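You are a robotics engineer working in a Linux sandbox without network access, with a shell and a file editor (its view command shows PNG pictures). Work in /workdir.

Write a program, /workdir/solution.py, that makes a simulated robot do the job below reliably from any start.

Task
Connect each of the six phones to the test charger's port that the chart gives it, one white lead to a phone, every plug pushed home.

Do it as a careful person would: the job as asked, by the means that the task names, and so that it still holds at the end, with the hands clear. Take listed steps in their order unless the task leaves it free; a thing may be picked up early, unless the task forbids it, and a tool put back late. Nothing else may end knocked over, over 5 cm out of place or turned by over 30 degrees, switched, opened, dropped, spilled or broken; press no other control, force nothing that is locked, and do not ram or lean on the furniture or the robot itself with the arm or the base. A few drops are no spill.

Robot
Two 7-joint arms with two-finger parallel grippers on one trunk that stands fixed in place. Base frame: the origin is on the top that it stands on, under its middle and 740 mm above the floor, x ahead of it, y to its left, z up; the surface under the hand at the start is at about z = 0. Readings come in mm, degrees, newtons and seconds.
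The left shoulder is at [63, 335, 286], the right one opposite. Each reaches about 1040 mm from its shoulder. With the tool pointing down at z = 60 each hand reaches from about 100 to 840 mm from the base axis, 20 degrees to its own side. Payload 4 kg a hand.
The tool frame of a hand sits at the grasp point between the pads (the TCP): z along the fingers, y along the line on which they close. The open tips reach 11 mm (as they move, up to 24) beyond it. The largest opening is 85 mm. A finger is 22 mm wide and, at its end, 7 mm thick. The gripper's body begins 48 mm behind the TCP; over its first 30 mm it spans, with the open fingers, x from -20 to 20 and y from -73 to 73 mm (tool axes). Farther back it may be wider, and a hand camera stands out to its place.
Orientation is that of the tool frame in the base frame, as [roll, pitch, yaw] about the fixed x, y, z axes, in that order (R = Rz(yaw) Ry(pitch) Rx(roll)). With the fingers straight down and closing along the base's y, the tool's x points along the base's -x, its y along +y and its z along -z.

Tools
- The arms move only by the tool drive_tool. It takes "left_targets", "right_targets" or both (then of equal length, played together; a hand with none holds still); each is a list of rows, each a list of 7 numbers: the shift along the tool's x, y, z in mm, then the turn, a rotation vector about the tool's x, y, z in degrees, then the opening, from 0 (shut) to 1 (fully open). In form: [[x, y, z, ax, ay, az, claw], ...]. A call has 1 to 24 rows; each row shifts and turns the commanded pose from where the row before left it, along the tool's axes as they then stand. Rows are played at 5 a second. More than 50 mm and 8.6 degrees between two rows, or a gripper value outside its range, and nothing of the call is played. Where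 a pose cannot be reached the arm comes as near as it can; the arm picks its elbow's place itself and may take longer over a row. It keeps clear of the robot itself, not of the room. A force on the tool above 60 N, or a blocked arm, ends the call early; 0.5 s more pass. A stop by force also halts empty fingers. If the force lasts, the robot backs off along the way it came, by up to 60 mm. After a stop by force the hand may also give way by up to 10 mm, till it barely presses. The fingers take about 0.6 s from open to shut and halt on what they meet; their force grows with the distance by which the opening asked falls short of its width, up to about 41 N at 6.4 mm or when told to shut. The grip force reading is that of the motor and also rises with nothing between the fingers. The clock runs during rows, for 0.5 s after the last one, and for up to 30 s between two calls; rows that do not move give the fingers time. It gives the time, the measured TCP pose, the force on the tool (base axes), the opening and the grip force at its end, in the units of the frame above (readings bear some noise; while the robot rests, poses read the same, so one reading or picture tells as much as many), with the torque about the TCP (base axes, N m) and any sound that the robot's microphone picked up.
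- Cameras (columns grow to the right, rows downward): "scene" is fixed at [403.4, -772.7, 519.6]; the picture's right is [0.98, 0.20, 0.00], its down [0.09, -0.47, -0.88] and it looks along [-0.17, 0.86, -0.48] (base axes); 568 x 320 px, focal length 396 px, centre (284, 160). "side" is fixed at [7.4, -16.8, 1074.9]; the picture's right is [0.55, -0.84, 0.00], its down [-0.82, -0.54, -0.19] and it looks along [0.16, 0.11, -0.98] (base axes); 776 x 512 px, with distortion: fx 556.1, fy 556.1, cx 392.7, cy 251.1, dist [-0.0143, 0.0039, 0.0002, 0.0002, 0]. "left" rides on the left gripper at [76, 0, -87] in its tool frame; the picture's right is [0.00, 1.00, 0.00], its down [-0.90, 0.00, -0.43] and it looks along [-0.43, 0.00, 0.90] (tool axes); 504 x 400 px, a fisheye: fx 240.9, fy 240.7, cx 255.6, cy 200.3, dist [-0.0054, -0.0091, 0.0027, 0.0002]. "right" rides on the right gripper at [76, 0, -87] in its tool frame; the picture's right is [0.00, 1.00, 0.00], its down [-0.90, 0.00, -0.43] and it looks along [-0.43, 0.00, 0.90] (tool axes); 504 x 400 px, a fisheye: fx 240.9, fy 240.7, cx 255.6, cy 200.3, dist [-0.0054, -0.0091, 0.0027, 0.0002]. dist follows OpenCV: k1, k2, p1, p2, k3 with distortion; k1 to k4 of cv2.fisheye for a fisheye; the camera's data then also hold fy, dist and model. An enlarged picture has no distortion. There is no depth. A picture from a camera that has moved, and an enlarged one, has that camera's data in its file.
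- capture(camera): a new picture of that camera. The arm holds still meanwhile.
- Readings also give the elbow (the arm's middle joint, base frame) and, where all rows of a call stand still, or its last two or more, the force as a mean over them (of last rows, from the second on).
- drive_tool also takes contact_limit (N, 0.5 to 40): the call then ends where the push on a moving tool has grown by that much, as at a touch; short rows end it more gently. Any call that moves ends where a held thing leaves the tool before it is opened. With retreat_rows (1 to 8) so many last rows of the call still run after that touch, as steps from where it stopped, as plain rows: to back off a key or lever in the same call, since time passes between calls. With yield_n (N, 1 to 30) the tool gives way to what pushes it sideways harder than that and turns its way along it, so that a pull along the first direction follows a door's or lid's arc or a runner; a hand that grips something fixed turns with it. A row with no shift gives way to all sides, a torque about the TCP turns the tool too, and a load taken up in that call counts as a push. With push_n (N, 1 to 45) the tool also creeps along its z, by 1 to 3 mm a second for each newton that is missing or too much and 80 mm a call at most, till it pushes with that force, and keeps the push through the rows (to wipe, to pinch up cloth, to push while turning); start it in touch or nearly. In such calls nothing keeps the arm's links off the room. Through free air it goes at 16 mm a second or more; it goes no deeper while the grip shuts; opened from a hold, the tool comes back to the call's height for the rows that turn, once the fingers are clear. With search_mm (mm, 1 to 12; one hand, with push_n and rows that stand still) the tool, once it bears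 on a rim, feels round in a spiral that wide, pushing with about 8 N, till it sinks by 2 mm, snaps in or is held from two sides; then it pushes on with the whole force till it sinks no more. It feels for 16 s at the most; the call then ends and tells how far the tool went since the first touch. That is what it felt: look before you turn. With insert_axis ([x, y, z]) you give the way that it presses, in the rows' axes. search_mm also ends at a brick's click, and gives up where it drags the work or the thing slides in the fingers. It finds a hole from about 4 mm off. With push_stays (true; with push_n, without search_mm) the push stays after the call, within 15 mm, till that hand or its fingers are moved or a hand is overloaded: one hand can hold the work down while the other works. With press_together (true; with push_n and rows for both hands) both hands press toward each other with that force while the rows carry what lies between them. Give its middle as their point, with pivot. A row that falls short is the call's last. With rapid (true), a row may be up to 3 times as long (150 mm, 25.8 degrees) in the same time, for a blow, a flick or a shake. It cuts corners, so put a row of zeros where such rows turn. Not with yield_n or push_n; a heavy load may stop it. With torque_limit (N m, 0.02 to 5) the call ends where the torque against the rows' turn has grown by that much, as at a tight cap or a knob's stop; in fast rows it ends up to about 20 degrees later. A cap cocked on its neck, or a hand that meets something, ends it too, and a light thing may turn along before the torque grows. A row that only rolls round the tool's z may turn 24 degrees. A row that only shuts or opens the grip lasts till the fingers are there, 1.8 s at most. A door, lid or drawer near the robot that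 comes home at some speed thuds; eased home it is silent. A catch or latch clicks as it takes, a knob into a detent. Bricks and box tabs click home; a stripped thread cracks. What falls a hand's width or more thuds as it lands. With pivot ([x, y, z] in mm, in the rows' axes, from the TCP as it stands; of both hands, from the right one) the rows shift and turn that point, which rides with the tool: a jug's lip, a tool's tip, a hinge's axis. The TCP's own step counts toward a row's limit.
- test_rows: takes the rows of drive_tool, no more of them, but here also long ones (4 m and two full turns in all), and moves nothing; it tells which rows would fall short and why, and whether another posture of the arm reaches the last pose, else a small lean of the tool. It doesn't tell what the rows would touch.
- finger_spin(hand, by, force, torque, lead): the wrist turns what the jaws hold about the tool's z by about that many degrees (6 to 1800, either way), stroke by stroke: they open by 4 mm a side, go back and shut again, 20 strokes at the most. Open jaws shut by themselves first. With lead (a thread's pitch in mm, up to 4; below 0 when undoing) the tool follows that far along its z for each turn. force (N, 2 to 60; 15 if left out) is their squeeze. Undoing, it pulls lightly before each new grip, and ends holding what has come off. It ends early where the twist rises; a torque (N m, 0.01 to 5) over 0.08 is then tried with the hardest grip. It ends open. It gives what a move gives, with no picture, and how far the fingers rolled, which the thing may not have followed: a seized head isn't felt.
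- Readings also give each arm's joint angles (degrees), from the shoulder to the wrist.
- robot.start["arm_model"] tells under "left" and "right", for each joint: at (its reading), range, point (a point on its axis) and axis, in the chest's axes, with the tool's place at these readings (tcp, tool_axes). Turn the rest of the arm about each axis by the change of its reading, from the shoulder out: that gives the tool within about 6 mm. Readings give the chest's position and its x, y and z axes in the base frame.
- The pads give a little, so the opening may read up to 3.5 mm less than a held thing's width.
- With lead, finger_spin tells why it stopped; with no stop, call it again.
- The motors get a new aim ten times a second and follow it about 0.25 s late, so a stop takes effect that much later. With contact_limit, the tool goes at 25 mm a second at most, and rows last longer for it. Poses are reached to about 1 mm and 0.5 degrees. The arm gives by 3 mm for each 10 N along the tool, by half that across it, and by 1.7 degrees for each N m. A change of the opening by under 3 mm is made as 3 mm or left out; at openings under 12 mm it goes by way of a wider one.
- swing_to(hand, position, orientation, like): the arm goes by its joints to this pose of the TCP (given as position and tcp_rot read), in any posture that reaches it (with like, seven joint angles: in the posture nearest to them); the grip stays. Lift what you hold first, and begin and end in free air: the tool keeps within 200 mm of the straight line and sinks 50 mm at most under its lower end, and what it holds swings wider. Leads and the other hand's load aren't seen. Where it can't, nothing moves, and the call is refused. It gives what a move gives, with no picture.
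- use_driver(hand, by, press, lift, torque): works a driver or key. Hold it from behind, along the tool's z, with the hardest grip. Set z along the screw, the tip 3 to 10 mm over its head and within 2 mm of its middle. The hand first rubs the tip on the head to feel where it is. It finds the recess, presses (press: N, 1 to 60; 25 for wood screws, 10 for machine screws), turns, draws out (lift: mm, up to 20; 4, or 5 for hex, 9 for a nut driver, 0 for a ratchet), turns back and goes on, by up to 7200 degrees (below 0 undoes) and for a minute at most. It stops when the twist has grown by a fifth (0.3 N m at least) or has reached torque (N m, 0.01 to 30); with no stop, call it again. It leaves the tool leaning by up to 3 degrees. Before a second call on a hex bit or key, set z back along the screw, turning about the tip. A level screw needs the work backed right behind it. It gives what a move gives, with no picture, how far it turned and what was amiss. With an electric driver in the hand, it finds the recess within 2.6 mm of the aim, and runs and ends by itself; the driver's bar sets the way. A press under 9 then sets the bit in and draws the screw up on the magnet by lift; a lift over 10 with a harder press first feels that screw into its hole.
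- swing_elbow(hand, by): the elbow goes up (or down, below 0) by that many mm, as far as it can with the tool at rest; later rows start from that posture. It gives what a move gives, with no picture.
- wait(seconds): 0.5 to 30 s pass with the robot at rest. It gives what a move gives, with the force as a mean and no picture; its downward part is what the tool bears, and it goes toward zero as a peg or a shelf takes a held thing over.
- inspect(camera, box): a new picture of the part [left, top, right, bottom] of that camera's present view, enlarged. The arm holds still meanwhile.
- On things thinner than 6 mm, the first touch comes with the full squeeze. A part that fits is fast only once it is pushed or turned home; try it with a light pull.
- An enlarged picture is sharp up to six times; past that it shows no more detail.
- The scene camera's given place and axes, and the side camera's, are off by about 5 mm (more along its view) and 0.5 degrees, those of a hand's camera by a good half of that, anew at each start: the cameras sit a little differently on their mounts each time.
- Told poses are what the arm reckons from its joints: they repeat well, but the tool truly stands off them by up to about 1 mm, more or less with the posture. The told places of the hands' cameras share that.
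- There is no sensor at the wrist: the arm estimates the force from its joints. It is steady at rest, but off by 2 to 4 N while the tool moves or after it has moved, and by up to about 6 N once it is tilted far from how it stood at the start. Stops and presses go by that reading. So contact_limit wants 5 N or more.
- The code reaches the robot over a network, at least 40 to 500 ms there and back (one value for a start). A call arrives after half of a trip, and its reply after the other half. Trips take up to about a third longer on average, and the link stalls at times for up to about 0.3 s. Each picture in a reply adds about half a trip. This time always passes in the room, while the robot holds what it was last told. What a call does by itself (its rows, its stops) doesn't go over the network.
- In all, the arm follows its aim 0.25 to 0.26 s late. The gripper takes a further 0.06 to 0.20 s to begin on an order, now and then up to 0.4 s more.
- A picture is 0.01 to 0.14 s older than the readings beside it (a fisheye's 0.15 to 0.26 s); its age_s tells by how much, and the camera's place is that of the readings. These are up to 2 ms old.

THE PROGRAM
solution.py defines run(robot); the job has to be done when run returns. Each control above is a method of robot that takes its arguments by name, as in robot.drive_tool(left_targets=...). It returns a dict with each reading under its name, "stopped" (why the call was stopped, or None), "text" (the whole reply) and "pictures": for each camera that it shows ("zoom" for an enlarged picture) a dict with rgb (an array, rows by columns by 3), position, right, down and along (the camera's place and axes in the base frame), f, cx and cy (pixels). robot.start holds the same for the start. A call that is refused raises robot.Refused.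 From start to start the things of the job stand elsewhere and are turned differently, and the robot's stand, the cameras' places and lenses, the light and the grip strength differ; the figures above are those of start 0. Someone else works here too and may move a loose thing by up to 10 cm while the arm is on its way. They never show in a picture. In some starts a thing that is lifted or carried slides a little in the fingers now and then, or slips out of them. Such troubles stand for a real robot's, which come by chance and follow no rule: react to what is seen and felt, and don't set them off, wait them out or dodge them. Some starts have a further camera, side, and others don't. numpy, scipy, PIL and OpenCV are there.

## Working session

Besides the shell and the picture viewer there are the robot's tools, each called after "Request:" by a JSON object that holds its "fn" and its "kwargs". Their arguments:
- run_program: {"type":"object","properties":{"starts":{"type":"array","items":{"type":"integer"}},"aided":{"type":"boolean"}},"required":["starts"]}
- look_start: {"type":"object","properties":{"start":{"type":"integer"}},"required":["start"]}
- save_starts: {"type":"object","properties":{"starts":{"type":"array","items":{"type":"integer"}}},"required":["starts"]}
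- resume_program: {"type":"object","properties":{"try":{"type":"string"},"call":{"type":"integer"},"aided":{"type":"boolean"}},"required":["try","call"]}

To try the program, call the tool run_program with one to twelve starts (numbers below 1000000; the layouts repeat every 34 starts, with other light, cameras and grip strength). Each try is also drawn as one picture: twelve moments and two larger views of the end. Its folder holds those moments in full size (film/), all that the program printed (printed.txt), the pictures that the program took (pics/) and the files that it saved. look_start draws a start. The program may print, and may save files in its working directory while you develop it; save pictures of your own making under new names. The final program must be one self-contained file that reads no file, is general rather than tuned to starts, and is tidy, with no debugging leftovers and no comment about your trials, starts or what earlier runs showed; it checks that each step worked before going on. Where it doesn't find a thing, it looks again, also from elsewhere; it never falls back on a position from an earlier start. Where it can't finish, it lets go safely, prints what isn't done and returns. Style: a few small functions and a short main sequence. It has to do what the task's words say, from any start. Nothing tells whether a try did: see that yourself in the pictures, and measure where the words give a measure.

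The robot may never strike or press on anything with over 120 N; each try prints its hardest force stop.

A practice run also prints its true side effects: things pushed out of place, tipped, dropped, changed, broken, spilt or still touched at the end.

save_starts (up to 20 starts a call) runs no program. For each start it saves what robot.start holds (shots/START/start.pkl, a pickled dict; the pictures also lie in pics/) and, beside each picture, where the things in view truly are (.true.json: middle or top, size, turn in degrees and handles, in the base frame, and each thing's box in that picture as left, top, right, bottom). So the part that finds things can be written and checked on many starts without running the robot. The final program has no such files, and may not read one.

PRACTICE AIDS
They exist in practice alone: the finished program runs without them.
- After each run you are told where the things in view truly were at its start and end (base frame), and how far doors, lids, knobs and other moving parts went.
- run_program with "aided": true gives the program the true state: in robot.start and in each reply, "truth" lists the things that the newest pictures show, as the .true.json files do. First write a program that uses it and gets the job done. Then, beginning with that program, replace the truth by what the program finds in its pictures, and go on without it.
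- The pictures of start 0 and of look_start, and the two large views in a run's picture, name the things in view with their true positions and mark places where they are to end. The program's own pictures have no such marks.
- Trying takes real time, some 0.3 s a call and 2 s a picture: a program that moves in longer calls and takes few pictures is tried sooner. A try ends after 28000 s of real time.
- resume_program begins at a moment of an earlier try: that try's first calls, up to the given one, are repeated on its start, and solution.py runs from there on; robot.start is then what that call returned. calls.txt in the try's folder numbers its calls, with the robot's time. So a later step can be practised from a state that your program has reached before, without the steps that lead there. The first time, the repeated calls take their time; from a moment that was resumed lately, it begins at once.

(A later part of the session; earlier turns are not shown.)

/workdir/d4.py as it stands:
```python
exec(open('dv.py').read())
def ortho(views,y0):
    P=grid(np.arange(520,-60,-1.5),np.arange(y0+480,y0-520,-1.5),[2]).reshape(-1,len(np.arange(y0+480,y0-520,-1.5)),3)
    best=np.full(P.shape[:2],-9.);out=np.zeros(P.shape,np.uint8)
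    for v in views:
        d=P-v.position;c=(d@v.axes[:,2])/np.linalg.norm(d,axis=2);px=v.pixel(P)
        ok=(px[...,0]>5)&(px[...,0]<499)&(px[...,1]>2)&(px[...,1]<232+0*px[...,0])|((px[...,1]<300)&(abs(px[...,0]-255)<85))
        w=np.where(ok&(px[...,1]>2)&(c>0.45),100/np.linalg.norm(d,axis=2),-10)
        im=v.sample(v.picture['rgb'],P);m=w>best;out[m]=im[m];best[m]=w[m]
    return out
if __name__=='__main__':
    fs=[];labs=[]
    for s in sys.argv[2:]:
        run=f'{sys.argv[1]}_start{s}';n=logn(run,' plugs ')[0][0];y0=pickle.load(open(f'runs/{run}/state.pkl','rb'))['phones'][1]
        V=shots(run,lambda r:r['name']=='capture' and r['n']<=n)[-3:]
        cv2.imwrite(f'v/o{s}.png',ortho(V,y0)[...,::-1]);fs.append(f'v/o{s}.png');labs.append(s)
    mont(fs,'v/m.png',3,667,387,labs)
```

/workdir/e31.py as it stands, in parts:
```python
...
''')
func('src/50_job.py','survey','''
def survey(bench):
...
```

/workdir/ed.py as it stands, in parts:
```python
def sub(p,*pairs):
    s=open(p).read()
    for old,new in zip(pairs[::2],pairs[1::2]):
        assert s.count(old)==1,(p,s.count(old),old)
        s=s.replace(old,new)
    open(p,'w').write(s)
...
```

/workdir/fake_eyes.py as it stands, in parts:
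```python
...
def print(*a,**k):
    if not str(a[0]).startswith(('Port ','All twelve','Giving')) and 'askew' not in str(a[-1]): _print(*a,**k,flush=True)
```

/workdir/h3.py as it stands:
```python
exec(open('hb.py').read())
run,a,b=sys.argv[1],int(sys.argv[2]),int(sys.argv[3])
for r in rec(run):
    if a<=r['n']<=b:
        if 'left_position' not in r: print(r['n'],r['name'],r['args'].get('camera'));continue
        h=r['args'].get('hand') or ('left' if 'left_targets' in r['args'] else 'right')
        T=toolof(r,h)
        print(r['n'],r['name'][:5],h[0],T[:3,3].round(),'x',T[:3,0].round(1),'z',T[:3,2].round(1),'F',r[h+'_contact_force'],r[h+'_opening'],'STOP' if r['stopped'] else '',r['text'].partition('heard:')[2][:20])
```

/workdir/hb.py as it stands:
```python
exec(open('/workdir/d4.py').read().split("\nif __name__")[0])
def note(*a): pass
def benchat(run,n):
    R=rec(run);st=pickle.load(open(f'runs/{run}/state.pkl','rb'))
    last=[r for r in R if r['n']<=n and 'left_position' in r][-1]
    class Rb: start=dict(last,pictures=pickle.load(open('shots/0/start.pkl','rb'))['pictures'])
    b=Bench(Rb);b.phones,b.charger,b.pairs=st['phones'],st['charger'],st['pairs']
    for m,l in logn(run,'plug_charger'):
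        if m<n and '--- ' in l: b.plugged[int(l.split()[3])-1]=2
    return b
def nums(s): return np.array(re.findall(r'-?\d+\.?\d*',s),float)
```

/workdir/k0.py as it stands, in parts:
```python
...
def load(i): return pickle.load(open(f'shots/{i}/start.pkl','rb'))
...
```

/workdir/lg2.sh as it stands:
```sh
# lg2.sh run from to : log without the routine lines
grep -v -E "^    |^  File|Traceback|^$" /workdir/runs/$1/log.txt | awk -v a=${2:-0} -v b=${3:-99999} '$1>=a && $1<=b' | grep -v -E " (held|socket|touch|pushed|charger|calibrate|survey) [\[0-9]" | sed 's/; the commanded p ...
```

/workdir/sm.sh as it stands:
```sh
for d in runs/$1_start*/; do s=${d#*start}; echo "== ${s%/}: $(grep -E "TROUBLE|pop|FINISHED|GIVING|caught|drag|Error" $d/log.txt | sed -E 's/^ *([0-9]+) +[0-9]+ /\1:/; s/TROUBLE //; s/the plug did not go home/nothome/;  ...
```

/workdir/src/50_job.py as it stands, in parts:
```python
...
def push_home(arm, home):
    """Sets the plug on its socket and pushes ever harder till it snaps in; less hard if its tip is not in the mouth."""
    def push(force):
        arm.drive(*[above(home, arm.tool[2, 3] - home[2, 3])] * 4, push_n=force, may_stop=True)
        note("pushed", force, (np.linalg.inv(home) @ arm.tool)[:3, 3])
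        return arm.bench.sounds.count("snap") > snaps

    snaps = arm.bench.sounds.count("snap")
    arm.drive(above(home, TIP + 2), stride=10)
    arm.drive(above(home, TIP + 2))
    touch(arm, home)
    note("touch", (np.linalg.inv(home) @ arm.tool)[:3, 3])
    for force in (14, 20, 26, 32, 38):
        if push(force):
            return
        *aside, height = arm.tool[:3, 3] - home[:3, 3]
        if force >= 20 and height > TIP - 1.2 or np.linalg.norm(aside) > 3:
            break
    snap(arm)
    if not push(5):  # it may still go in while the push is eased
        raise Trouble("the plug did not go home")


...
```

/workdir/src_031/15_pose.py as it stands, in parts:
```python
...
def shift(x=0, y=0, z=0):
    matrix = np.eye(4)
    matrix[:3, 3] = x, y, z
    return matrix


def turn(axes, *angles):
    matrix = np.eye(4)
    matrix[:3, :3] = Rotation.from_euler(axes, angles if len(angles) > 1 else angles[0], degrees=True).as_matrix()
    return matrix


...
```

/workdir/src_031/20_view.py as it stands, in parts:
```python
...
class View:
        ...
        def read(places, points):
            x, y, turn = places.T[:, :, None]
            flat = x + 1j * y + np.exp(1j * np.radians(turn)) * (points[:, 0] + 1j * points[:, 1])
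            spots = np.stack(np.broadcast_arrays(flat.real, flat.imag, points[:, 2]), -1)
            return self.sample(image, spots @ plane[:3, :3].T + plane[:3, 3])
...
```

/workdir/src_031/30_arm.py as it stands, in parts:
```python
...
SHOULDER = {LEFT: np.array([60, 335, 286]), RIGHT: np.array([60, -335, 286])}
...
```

```bash
cd /workdir; bash sm.sh 031; for d in runs/031_start*/; do echo -n "${d#*start} "; grep -E " charger " $d/log.txt | awk '{printf "%s ", $NF}'; echo; done
```

```text
== 102: 63:1 plug_phone nothome|250:drag|273:drag|647:5 plug_charger nothome|666:5 plug_charger nothome|693:FIN (2 2 2 2 2 2) 0|
== 103: 577:FIN (2 2 2 2 2 2) 0|
== 106: 182:caught [373.9 158.8 204.0] [-1.6 0.20 1.50]|528:5 plug_phone nothome|578:FIN (2 2 2 2 2 2) 0|
== 109: 466:6 plug_charger nothome|485:6 plug_charger nothome|504:6 plug_charger nothome|542:6 plug_charger nothome|561:6 plug_charger nothome|580:6 plug_charger nothome|726:5 plug_charger nothome|751:FIN (2 2 2 2 2 2) 0|
== 110: 561:FIN (2 2 2 2 2 2) 0|
== 111: 115:2 take_lead stopped in row 11 (right hand): the held thing left th|139:2 take_lead the fingers did not get the plug|162:2 take_lead the fingers did not get the plug|185:2 take_lead the fingers did not get the plug|215:2 pass_first_plug stopped in row 5 (right hand): the held thing le|244:2 pass_first_plug the left arm has no way to [293. 224. 524.]|248:2 pass_first_plug the left arm has no way to [292. 224. 524.]|252:2 pass_first_plug the left arm has no way to [292. 224. 524.]|574:6 take_lead stopped in row 6 (left hand): the held thing left the |786:FIN (2 2 2 2 2 2) 0|
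== 112: 294:drag|480:6 plug_charger nothome|525:drag|619:FIN (2 2 2 2 2 2) 0|
== 114: 458:6 plug_charger nothome|477:6 plug_charger nothome|602:FIN (2 2 2 2 2 2) 0|
== 116: 363:3 plug_charger nothome|446:6 plug_phone nothome|526:drag|627:FIN (2 2 2 2 2 2) 0|
== 117: 360:3 plug_charger nothome|379:3 plug_charger nothome|627:FIN (2 2 2 2 2 2) 0|
== 119: 345:4 plug_phone nothome|363:4 plug_phone nothome|508:6 plug_charger nothome|628:FIN (2 2 2 2 2 2) 0|
== 120: 575:FIN (2 2 2 2 2 2) 0|
102/ 5.49 5.50 5.38 5.27 5.15 5.03 4.94 4.88 4.94 
103/ 5.50 5.50 5.40 5.29 5.19 5.06 4.94 
106/ 5.50 5.49 5.38 5.26 5.16 5.02 4.89 
109/ 5.48 4.65 5.20 5.29 5.19 5.08 5.08 5.09 5.06 5.08 5.07 5.11 4.97 4.97 
110/ 5.50 5.50 5.41 5.29 5.19 5.06 4.96 
111/ 5.50 5.50 5.40 5.30 5.19 5.06 4.96 
112/ 5.50 5.50 5.41 5.30 5.19 5.09 5.08 4.96 
114/ 5.50 5.50 5.41 5.32 5.18 5.16 5.16 5.15 4.98 
116/ 5.50 5.50 5.40 5.29 5.19 5.19 5.17 4.92 
117/ 5.50 4.97 5.05 5.29 5.19 5.17 5.17 5.11 4.97 
119/ 5.50 5.50 5.41 5.32 5.19 5.06 5.07 4.99 
120/ 5.50 5.50 5.42 5.34 5.23 5.04 4.94 
```

```bash
cd /workdir; bash lg2.sh 031_start109 440 650 150 | cut -c1-150
```

```text
440 1144 --- 6 pass_second_plug
443 1153 held by right [7.6] [2.0 0.44 -0.55 -1.15 0.10 90.0] 0.77
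446 1160 closed left [13.2]
448 1163 --- 6 plug_charger
458 1176 close [-0.53 0.76 0.00] 3.07
466 1187 TROUBLE 6 plug_charger the plug did not go home
467 1189 --- 6 plug_charger
477 1201 close [-0.41 0.26 0.00] 2.94
485 1212 TROUBLE 6 plug_charger the plug did not go home
486 1214 --- 6 plug_charger
496 1226 close [-0.11 0.05 0.00] 2.95
504 1237 TROUBLE 6 plug_charger the plug did not go home
505 1239 --- 6 pass_back
510 1244 held by left [12.8] [-0.56 -0.65 0.90 0.21 0.40 0.00] 0.53
512 1248 closed right [7.6]
516 1254 --- 6 pass_second_plug
519 1255 held by right [7.6] [-0.46 0.18 -2.8 -2.0 -1.08 90.0] 0.72
522 1262 closed left [13.2]
524 1266 --- 6 plug_charger
534 1280 close [-0.46 0.34 0.00] 2.87
542 1291 TROUBLE 6 plug_charger the plug did not go home
543 1293 --- 6 plug_charger
553 1305 close [0.10 -0.24 0.00] 2.89
561 1316 TROUBLE 6 plug_charger the plug did not go home
562 1318 --- 6 plug_charger
572 1330 close [0.19 -0.13 0.00] 2.97
580 1342 TROUBLE 6 plug_charger the plug did not go home
581 1344 --- 6 put_down
586 1360 --- 6 regain_second_plug
590 1373 regain ([244.0 -88.0 148.7])
594 1393 pick [244.0 -88.0 148.7] ([244.1 -93.2 146.1]) 0.92 (0 left -12 180 0 0) [-0.00 0.00 0.00]
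597 1399 closed left [12.8] [1.40 -1.40 4.6]
598 1401 --- 6 pass_back
604 1422 held by left [12.8] [-8.0 -0.02 0.00 0.20 -4.0 0.00] 0.39
606 1427 closed right [7.6]
610 1436 --- 6 pass_second_plug
613 1446 held by right [7.6] [-0.25 0.55 3.3 -1.06 0.99 90.0] 0.66
616 1453 closed left [12.8]
618 1457 --- 6 plug_charger
628 1469 close [-0.08 0.13 0.00] 2.78
634 1479 ! heard: snap
640 1497 --- 5 take_lead
```

View /workdir/runs/031_start109/film.png

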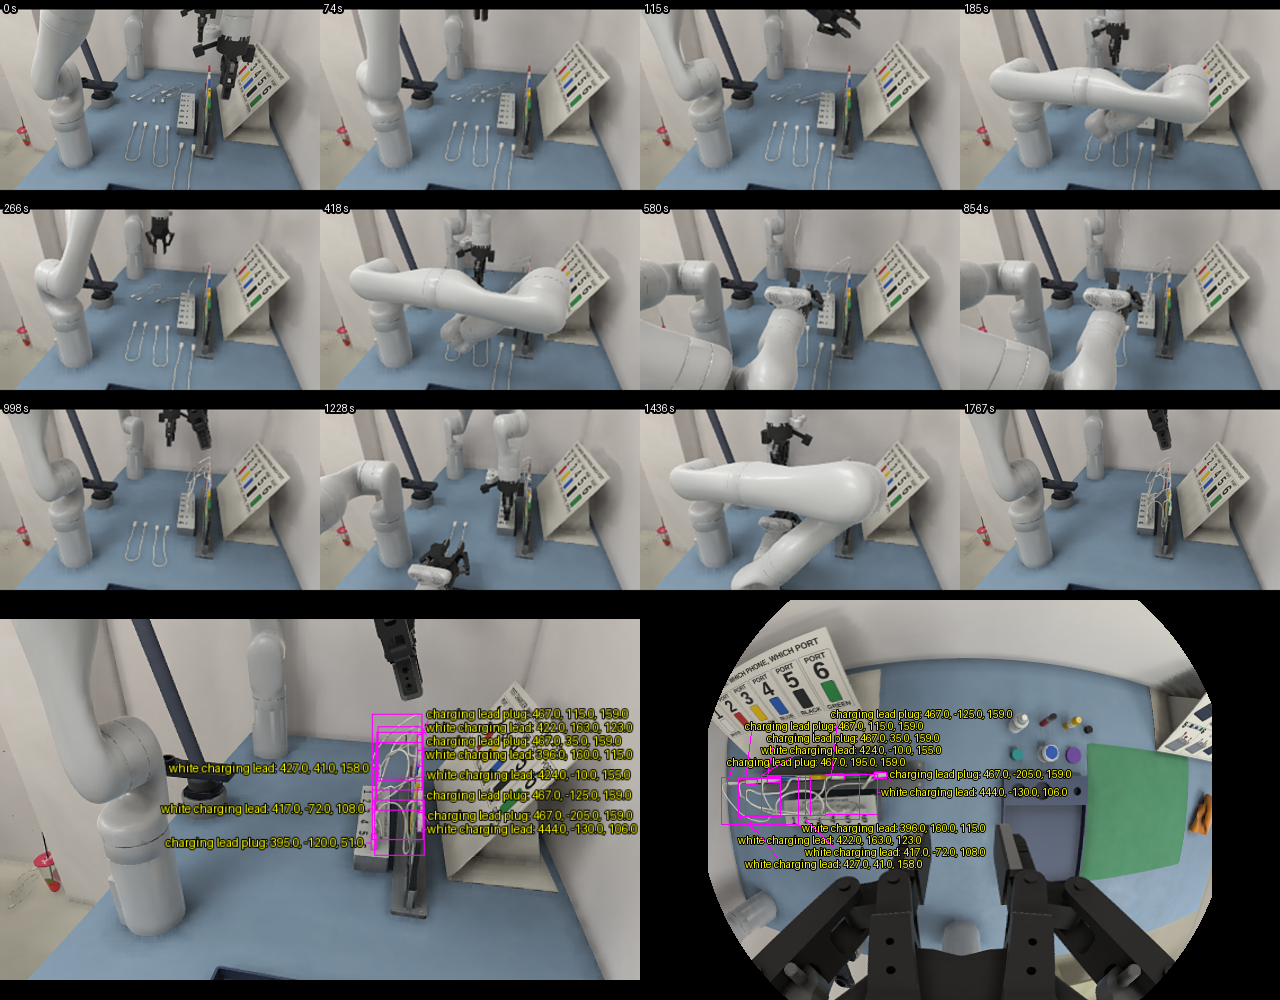

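```bash
cd /workdir; awk '$1>=448 && $1<=636' runs/031_start109/log.txt | grep -E "held|socket|close|touch|pushed|snap" | cut -c1-110 | head -90; python3 h3.py 031_start109 456 466
```

```text
452  1168 socket [394.5 -119.7 38.5] 1.94
452  1168 held 23.33 0.06 -1.33 1.07
454  1171 held 23.41 0.01 -1.30 1.07
458  1176 close [-0.53 0.76 0.00] 3.07
461  1180 touch [0.31 -0.48 -6.4]
462  1182 pushed 14 [0.22 -0.69 -6.4]
463  1184 pushed 20 [0.41 -0.58 -6.3]
465  1186 pushed 5 [-0.09 -0.61 -6.2]
471  1193 socket [394.3 -119.2 38.5] 1.96
471  1193 held 23.41 0.18 1.26 1.02
473  1196 held 23.00 0.45 1.11 1.04
477  1201 close [-0.41 0.26 0.00] 2.94
480  1205 touch [0.36 -0.74 -6.4]
481  1207 pushed 14 [0.25 -0.64 -6.4]
482  1209 pushed 20 [0.37 -0.94 -6.3]
484  1211 pushed 5 [0.35 -0.64 -6.3]
490  1218 socket [394.4 -119.3 38.5] 1.96
490  1218 held 23.00 0.48 2.00 1.06
492  1221 held 23.00 0.48 2.00 1.06
496  1226 close [-0.11 0.05 0.00] 2.95
499  1230 touch [0.07 -0.68 -6.4]
500  1232 pushed 14 [0.04 -0.18 -6.3]
501  1234 pushed 20 [-0.15 -0.39 -6.3]
503  1236 pushed 5 [-0.23 -0.70 -6.3]
510  1244 held by left [12.8] [-0.56 -0.65 0.90 0.21 0.40 0.00] 0.53
512  1248 closed right [7.6]
519  1255 held by right [7.6] [-0.46 0.18 -2.8 -2.0 -1.08 90.0] 0.72
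522  1262 closed left [13.2]
528  1271 socket [394.0 -119.4 38.5] 1.94
528  1271 held 22.12 1.12 -1.48 1.09
530  1275 held 22.54 0.84 -1.33 1.08
534  1280 close [-0.46 0.34 0.00] 2.87
537  1284 touch [-0.58 -0.81 -6.2]
538  1286 pushed 14 [-0.60 -0.51 -6.1]
539  1288 pushed 20 [-0.70 -0.51 -6.1]
541  1290 pushed 5 [-0.61 -0.61 -5.8]
547  1297 socket [393.6 -118.8 38.5] 1.96
547  1297 held 22.54 1.07 0.85 1.06
549  1301 held 22.49 1.11 0.85 1.06
553  1305 close [0.10 -0.24 0.00] 2.89
556  1310 touch [-0.17 -0.67 -6.2]
557  1311 pushed 14 [-0.08 -0.37 -6.1]
558  1313 pushed 20 [-0.08 -0.37 -6.1]
560  1315 pushed 5 [-0.08 -0.47 -6.1]
566  1322 socket [394.2 -119.0 38.5] 1.96
566  1322 held 22.49 1.03 1.22 1.09
568  1326 held 22.08 1.30 1.07 1.10
572  1330 close [0.19 -0.13 0.00] 2.97
575  1335 touch [-0.71 -0.23 -7.1]
576  1337 pushed 14 [-0.71 -0.23 -7.1]
577  1338 pushed 20 [-0.92 -0.15 -7.1]
579  1341 pushed 5 [-0.82 -0.14 -7.1]
597  1399 closed left [12.8] [1.40 -1.40 4.6]
604  1422 held by left [12.8] [-8.0 -0.02 0.00 0.20 -4.0 0.00] 0.39
606  1427 closed right [7.6]
613  1446 held by right [7.6] [-0.25 0.55 3.3 -1.06 0.99 90.0] 0.66
616  1453 closed left [12.8]
622  1461 socket [393.9 -119.3 38.5] 1.83
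622  1461 held 25.27 1.36 -1.56 1.09
624  1464 held 25.95 0.92 -1.33 1.08
628  1469 close [-0.08 0.13 0.00] 2.78
631  1474 touch [0.35 -0.31 -6.1]
632  1475 pushed 14 [0.34 -0.31 -5.8]
633  1477 pushed 20 [-0.31 -0.55 -2.9]
634  1479   ! drive_tool  heard: snap
634  1479 pushed 26 [-0.18 -0.44 -0.29]
456 drive l [ 394. -107.   83.] x [-1.  -0.1  0. ] z [-0.  0. -1.] F [0.2, -0.5, -0.8] 12.8  
457 drive l [ 399. -119.   82.] x [-1.  -0.1  0. ] z [-0. -0. -1.] F [0.1, 0.3, -1.0] 12.8  
458 inspect left
459 drive l [ 395. -119.   84.] x [-1.  -0.1  0. ] z [-0.  0. -1.] F [1.2, -0.2, -1.5] 12.8  
460 drive l [ 394. -119.   83.] x [-1.  -0.1  0. ] z [-0.  0. -1.] F [1.1, -0.3, -1.2] 12.8  
461 drive l [ 394. -119.   80.] x [-1.  -0.1  0. ] z [-0. -0. -1.] F [0.7, -0.3, 0.0] 12.8 STOP 
462 drive l [ 394. -120.   80.] x [-1.  -0.1  0. ] z [-0.  0. -1.] F [-2.5, 3.8, 14.6] 12.8  
463 drive l [ 394. -120.   80.] x [-1.  -0.1  0. ] z [-0. -0. -1.] F [-4.8, 3.6, 21.1] 12.8  
464 inspect left
465 drive l [ 395. -120.   80.] x [-1.  -0.1  0. ] z [-0. -0. -1.] F [-1.5, -1.2, 4.3] 12.8  
466 drive l [ 394. -117.  102.] x [-1.  -0.1  0. ] z [-0.  0. -1.] F [-0.9, 0.2, 0.8] 12.8  
```

```bash
cd /workdir; python3 d3.py 031 109:458,465,496,503,534,541,572,579,628; cat d3.py | head -30
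```

```text
exec(open('dv.py').read())
ims=[];labs=[]
for a in sys.argv[2:]:
    s,ns=a.split(':');run=sys.argv[1]+'_start'+s;ns=list(map(int,ns.split(',')))
    for v in shots(run,ns): ims.append(v.file);labs.append(f'{s}:{v.r["n"]} {v.cam}')
mont(ims,'v/m.png',3,560,440,labs)
```

View /workdir/v/m.png

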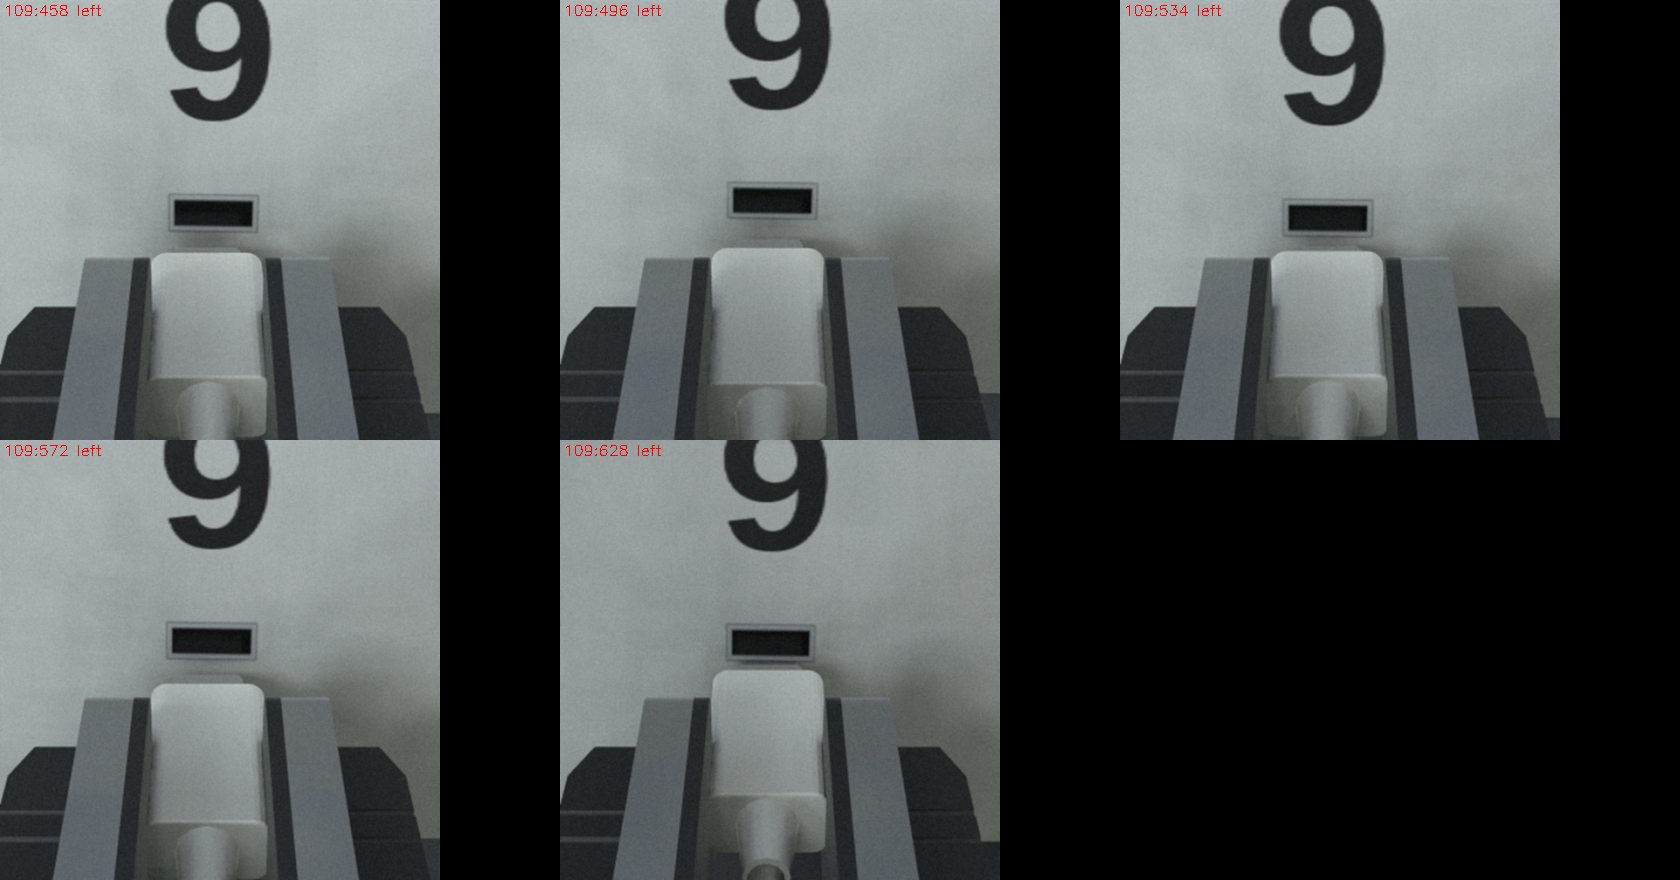

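```bash
cd /workdir; cat > h10.py <<'E'
exec(open('hb.py').read())
import glob
T=[]
for f in sorted(glob.glob('runs/028_start*/log.txt')+glob.glob('runs/03[01]_start*/log.txt')):
    run=f.split('/')[1];L=open(f).read().split('\n');R={r['n']:r for r in rec(run)}
    cur=None
    for l in L:
        w=l.split()
        if len(w)<3: continue
        if w[2]=='---': step=w[4];port=int(w[3])
        if w[2]=='held' and w[3]!='by': held=nums(l.split('held')[1])
        if w[2]=='touch':
            n=int(w[0]);P=lambda k:np.array(R[k]['left_position'])
            yaw=R[n]['left_tcp_rot'];A=turn('xyz',*yaw)[:3,:3]
            t=nums(l.split('touch')[1])
            cur=dict(run=run,n=n,step=step,port=port,t=t,pre=t+A.T@(P(n-1)-P(n)),pre2=t+A.T@(P(n-2)-P(n)),pre3=t+A.T@(P(n-3 if 'left_position' in R[n-3] else n-4)-P(n)),ok=False,held=held,y=P(n)[1],rot=A);T.append(cur)
        if 'heard: snap' in l and cur: cur['ok']=True
pickle.dump(T,open('v/T.pkl','wb'))
for step in('plug_phone','plug_charger'):
    S=[t for t in T if t['step']==step];ok=np.array([t['ok'] for t in S]);print(step,len(S),'miss',(~ok).sum())
    for key in('pre2','pre','t'):
        X=np.array([t[key] for t in S]);print(' ',key,'ok',X[ok].mean(0).round(2),X[ok].std(0).round(2),'miss',X[~ok].mean(0).round(2),X[~ok].std(0).round(2))
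    X=np.array([t['t'] for t in S])
    for k in(0,1):
        print('  axis',k,[f'{a:.1f}:{(~ok[m]).sum()}/{m.sum()}' for a in np.arange(-1.2,1.2,.2) for m in[(X[:,k]>=a)&(X[:,k]<a+.2)] if m.any()])
    print('  port',[f'{p}:{(~ok[m]).sum()}/{m.sum()} {X[m,:2].mean(0).round(2).tolist()}' for p in range(1,7) for m in[np.array([t['port']==p for t in S])]])
E
python3 h10.py | sed 's/np.float64//g'
```

```text
plug_phone 228 miss 17
  pre2 ok [-0.13 -0.1  -8.94] [0.53 0.45 0.51] miss [-0.22 -0.59 -9.23] [0.7  0.51 0.6 ]
  pre ok [-0.16  0.07 -9.11] [0.52 0.44 0.52] miss [-0.11  0.29 -9.04] [0.47 0.39 0.61]
  t ok [ 0.29  0.22 -5.8 ] [0.44 0.34 0.55] miss [ 0.18  0.41 -6.49] [0.23 0.4  0.23]
  axis 0 ['-1.2:0/1', '-1.0:0/2', '-0.8:0/3', '-0.6:0/8', '-0.4:0/16', '-0.2:3/23', '-0.0:8/37', '0.2:2/44', '0.4:3/42', '0.6:1/27', '0.8:0/19', '1.0:0/4']
  axis 1 ['-1.2:1/1', '-1.0:0/1', '-0.8:0/2', '-0.6:0/4', '-0.4:0/16', '-0.2:0/28', '-0.0:1/44', '0.2:5/59', '0.4:6/39', '0.6:4/22', '0.8:0/11', '1.0:0/1']
  port ['1:1/37 [0.24, 0.22]', '2:1/36 [0.22, 0.07]', '3:2/37 [0.3, 0.21]', '4:4/39 [0.37, 0.26]', '5:5/40 [0.23, 0.34]', '6:4/39 [0.3, 0.31]']
plug_charger 233 miss 23
  pre2 ok [-0.01  0.02 -9.2 ] [0.54 0.44 0.45] miss [-0.15  0.28 -9.12] [0.39 0.35 0.54]
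  pre ok [ 0.07 -0.01 -8.91] [0.49 0.39 0.41] miss [-0.02 -0.32 -8.91] [0.46 0.43 0.35]
  t ok [-0.07 -0.34 -5.44] [0.46 0.32 0.63] miss [-0.06 -0.64 -6.21] [0.34 0.32 0.84]
  axis 0 ['-1.2:0/4', '-1.0:0/12', '-0.8:2/15', '-0.6:2/22', '-0.4:2/23', '-0.2:6/37', '-0.0:6/46', '0.2:4/40', '0.4:0/23', '0.6:1/6', '0.8:0/3']
  axis 1 ['-1.2:2/6', '-1.0:5/20', '-0.8:6/27', '-0.6:6/55', '-0.4:3/61', '-0.2:0/27', '-0.0:0/27', '0.2:1/5', '0.4:0/4', '0.6:0/1']
  port ['1:0/35 [-0.17, -0.3]', '2:0/35 [0.04, -0.26]', '3:5/40 [-0.17, -0.38]', '4:0/35 [-0.0, -0.38]', '5:5/40 [-0.06, -0.4]', '6:13/48 [-0.03, -0.48]']
```

```bash
cd /workdir; cat > h11.py <<'E'
exec(open('hb.py').read())
T=pickle.load(open('v/T.pkl','rb'))
for step in('plug_phone','plug_charger'):
    S=[t for t in T if t['step']==step];ok=np.array([t['ok'] for t in S]);sg=-1 if step=='plug_phone' else 1
    lean=np.array([t['rot'][2,1]*42 for t in S])*sg;y=np.array([t['t'][1] for t in S])*sg;Y=np.array([t['y'] for t in S])
    print(step,'lean ok',lean[ok].mean().round(2),lean[ok].std().round(2),'miss',lean[~ok].mean().round(2),'corr',np.corrcoef(lean,y)[0,1].round(2),'corr Y',np.corrcoef(Y,y)[0,1].round(2),np.corrcoef(Y,y+lean)[0,1].round(2))
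    v=y+lean;print('  tip',[f'{a:.1f}:{(~ok[m]).sum()}/{m.sum()}' for a in np.arange(-1.6,1.2,.2) for m in[(v>=a)&(v<a+.2)] if m.any()])
    print('  Y',[f'{a}:{(~ok[m]).sum()}/{m.sum()} {v[m].mean():.2f}' for a in np.arange(-250,600,75) for m in[(Y>=a)&(Y<a+75)] if m.any()])
E
python3 h11.py
```

```text
plug_phone lean ok -0.03 0.13 miss -0.08 corr -0.09 corr Y 0.28 0.38
  tip ['-1.2:0/3', '-1.0:2/12', '-0.8:5/29', '-0.6:6/37', '-0.4:3/55', '-0.2:0/46', '-0.0:0/26', '0.2:0/13', '0.4:0/2', '0.6:0/3', '0.8:0/1', '1.0:1/1']
  Y ['-250:1/16 -0.37', '-175:7/37 -0.47', '-100:1/29 -0.19', '-25:3/32 -0.39', '50:2/35 -0.30', '125:1/37 -0.22', '200:1/20 -0.18', '275:0/9 -0.08', '350:0/5 -0.01', '425:0/3 0.12', '500:0/2 0.33', '575:1/3 0.54']
plug_charger lean ok -0.03 0.13 miss -0.04 corr -0.18 corr Y 0.43 0.46
  tip ['-1.4:0/2', '-1.2:5/9', '-1.0:6/24', '-0.8:3/29', '-0.6:6/58', '-0.4:2/49', '-0.2:0/34', '-0.0:0/20', '0.2:1/5', '0.4:0/2', '0.6:0/1']
  Y ['-175:8/20 -0.59', '-100:9/47 -0.55', '-25:4/60 -0.42', '50:2/56 -0.39', '125:0/23 -0.40', '200:0/9 -0.15', '275:0/8 -0.06', '350:0/6 0.05', '425:0/2 0.24', '500:0/2 0.30']
```

```bash
cd /workdir; python3 - <<'E'
from ed import *
sub('src/50_job.py','''    snaps = arm.bench.sounds.count("snap")
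''','''    snaps = arm.bench.sounds.count("snap")
    home = shift(y=(SHOULDER[arm.side][1] - home[1, 3]) / 700) @ home  # an outstretched arm strays outward as it sinks
''')
E
bash lg2.sh 031_start111 98 300 190; bash lg2.sh 031_start111 560 640 190
```

```text
107 263 plugs 3 ([253.0 63.0 247.0] [216.0 82.0 245.0] [310.0 240.0 -74.0] [210.0 -89.0 73.0] [171.0 -74.0 66.0] [270.0 226.0 -74.0] [124.0 -129.0 -77.0] [83.0 -139.0 106.0] [383.0 -224.0 87
111 282 pick [309.7 240.0 -73.6] ([305.7 241.0 -73.4]) 0.91 (0 right 14 0 0 0) [0.00 -0.00 -0.00]
114 287 closed right [13.2] [-2.8 -5.5 7.6]
115 289 ! row 11 (right hand): the held thing left the tool heard: thud
115 289 TROUBLE 2 take_lead row 11 (right hand): the held thing left the tool
118 294 --- 2 take_lead
130 329 plugs 3 ([253.0 63.0 247.0] [216.0 82.0 246.0] [210.0 -89.0 73.0] [171.0 -74.0 67.0] [289.0 231.0 -81.0] [269.0 227.0 -74.0] [125.0 -130.0 107.0] [83.0 -140.0 106.0] [384.0 -224.0 86
134 347 pick [289.0 231.1 -80.7] ([284.9 232.5 -80.5]) 0.90 (0 right 14 0 0 0) [4.0 -23.7 -0.00]
137 352 closed right [0.00] [2.6 -3.5 -0.50]
139 357 TROUBLE 2 take_lead the fingers did not get the plug
141 360 --- 2 take_lead
153 396 plugs 3 ([259.0 76.0 251.0] [219.0 94.0 243.0] [210.0 -89.0 72.0] [171.0 -74.0 67.0] [286.0 250.0 -81.0] [265.0 245.0 -71.0] [124.0 -130.0 -75.0] [83.0 -139.0 106.0] [384.0 -224.0 87
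157 414 pick [285.7 249.7 -81.1] ([281.4 251.4 -80.8]) 0.90 (0 right 14 0 0 0) [3.8 -23.7 -0.00]
160 420 closed right [0.00] [1.30 -1.20 -2.4]
162 425 TROUBLE 2 take_lead the fingers did not get the plug
164 428 --- 2 take_lead
176 463 plugs 3 ([264.0 90.0 255.0] [222.0 115.0 246.0] [210.0 -89.0 73.0] [171.0 -74.0 67.0] [263.0 265.0 -69.0] [280.0 274.0 -81.0] [124.0 -129.0 -78.0] [487.0 -114.0 99.0] [83.0 -140.0 10
180 481 pick [280.3 273.5 -81.1] ([277.1 273.5 -81.1]) 0.86 (0 right 14 0 0 0) [3.7 -23.7 -0.00]
183 487 closed right [0.00] [2.3 -1.00 -0.60]
185 492 TROUBLE 2 take_lead the fingers did not get the plug
187 495 --- 2 take_lead
199 532 plugs 3 ([270.0 107.0 259.0] [224.0 137.0 249.0] [210.0 -89.0 73.0] [171.0 -74.0 66.0] [279.0 292.0 -79.0] [260.0 287.0 -70.0] [124.0 -129.0 -78.0] [83.0 -140.0 106.0] [383.0 -224.0 
203 550 pick [278.5 291.8 -79.3] ([274.1 293.4 -79.5]) 0.84 (0 right 14 0 0 0) [4.4 -23.6 -0.00]
206 556 closed right [8.0] [2.0 -4.0 -0.60]
207 560 --- 2 pass_first_plug
213 573 held by right [8.0] [-4.9 1.46 -0.92 -0.58 0.54 90.0] 0.32
215 577 ! row 5 (right hand): the held thing left the tool
215 577 TROUBLE 2 pass_first_plug row 5 (right hand): the held thing left the tool
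216 579 ! wait None heard: thud
218 581 --- 2 take_lead
230 620 plugs 3 ([225.0 156.0 252.0] [210.0 -88.0 73.0] [171.0 -74.0 66.0] [228.0 79.0 213.0] [225.0 270.0 97.0] [275.0 125.0 261.0] [124.0 -129.0 -77.0] [83.0 -140.0 107.0] [383.0 -224.0 86
234 634 pick [225.4 269.6 97.1] ([226.2 269.9 89.6]) 0.80 (0 right 14 0 0 0) [0.09 12.0 0.00]
237 639 closed right [7.6] [1.00 -0.60 0.00]
238 643 --- 2 pass_first_plug
244 664 held by right [7.6] [3.4 0.58 -0.45 -1.7 17.2 90.0] 0.57
244 664 TROUBLE 2 pass_first_plug the left arm has no way to [293. 224. 524.]
245 667 --- 2 pass_first_plug
248 668 held by right [7.6] [3.1 0.43 -0.10 -1.45 16.8 90.0] 0.57
248 668 TROUBLE 2 pass_first_plug the left arm has no way to [292. 224. 524.]
249 671 --- 2 pass_first_plug
252 672 held by right [7.6] [3.4 0.43 -0.33 -1.50 17.0 90.0] 0.58
252 672 TROUBLE 2 pass_first_plug the left arm has no way to [292. 224. 524.]
253 675 --- 2 put_down
255 681 ! None heard: thud, thud
256 682 --- 2 take_lead
268 720 plugs 3 ([211.0 -88.0 73.0] [171.0 -74.0 66.0] [238.0 190.0 159.0] [276.0 127.0 259.0] [230.0 126.0 234.0] [222.0 149.0 255.0] [125.0 -129.0 -79.0] [82.0 -139.0 106.0] [383.0 -224.0 
272 733 pick [238.4 190.0 158.9] ([235.6 190.7 158.0]) 0.86 (0 right 14 0 0 0) [-0.00 0.00 0.00]
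275 738 closed right [7.6] [-3.5 -6.4 7.7]
276 742 --- 2 pass_first_plug
282 760 held by right [7.6] [-0.28 0.56 0.17 -1.48 6.4 90.0] 0.61
286 769 closed left [13.2]
288 772 --- 2 catch_second_plug
298 800 hanging at [3.3 -20.1 -9.6 32.2 19.5 -90.0] 0.59
565 1398 plugs 3 ([211.0 -87.0 71.0] [171.0 -73.0 67.0] [125.0 -128.0 -78.0] [82.0 -140.0 107.0] [125.0 -132.0 108.0])
570 1418 pick [124.7 -128.1 -78.4] ([123.8 -130.0 -72.8]) 0.79 (250 left -12 180 0 0) [0.00 -0.00 -0.00]
573 1422 closed left [13.2] [1.6 0.50 2.2]
574 1424 ! row 6 (left hand): the held thing left the tool heard: thud
574 1424 TROUBLE 6 take_lead row 6 (left hand): the held thing left the tool
577 1429 --- 6 take_lead
589 1460 plugs 3 ([211.0 -89.0 71.0] [171.0 -74.0 67.0] [122.0 -121.0 109.0] [83.0 -139.0 106.0])
594 1480 pick [82.8 -139.5 106.4] ([81.5 -139.0 105.0]) 0.94 (250 left -12 0 0 0) [-0.00 0.00 0.00]
597 1486 closed left [13.2] [0.80 -0.40 2.5]
598 1490 --- 6 pass_back
606 1517 held by left [12.8] [-1.35 -0.23 0.10 -2.0 0.95 0.00] 0.41
608 1522 closed right [7.6]
610 1524 --- 6 pass_first_plug
617 1551 held by right [7.6] [0.17 0.29 1.6 0.31 3.2 90.0] 0.61
620 1557 closed left [12.8]
622 1560 --- 6 catch_second_plug
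631 1582 hanging at [3.1 -11.5 9.7 -0.00 -0.27 56.4] 0.83
639 1595 hanging at [-5.0 0.84 -8.2 0.46 0.21 4.5] 0.84
```

```bash
cd /workdir; python3 d3.py 031 111:111,134,157,180,203,234
```

```text
(no output)
```

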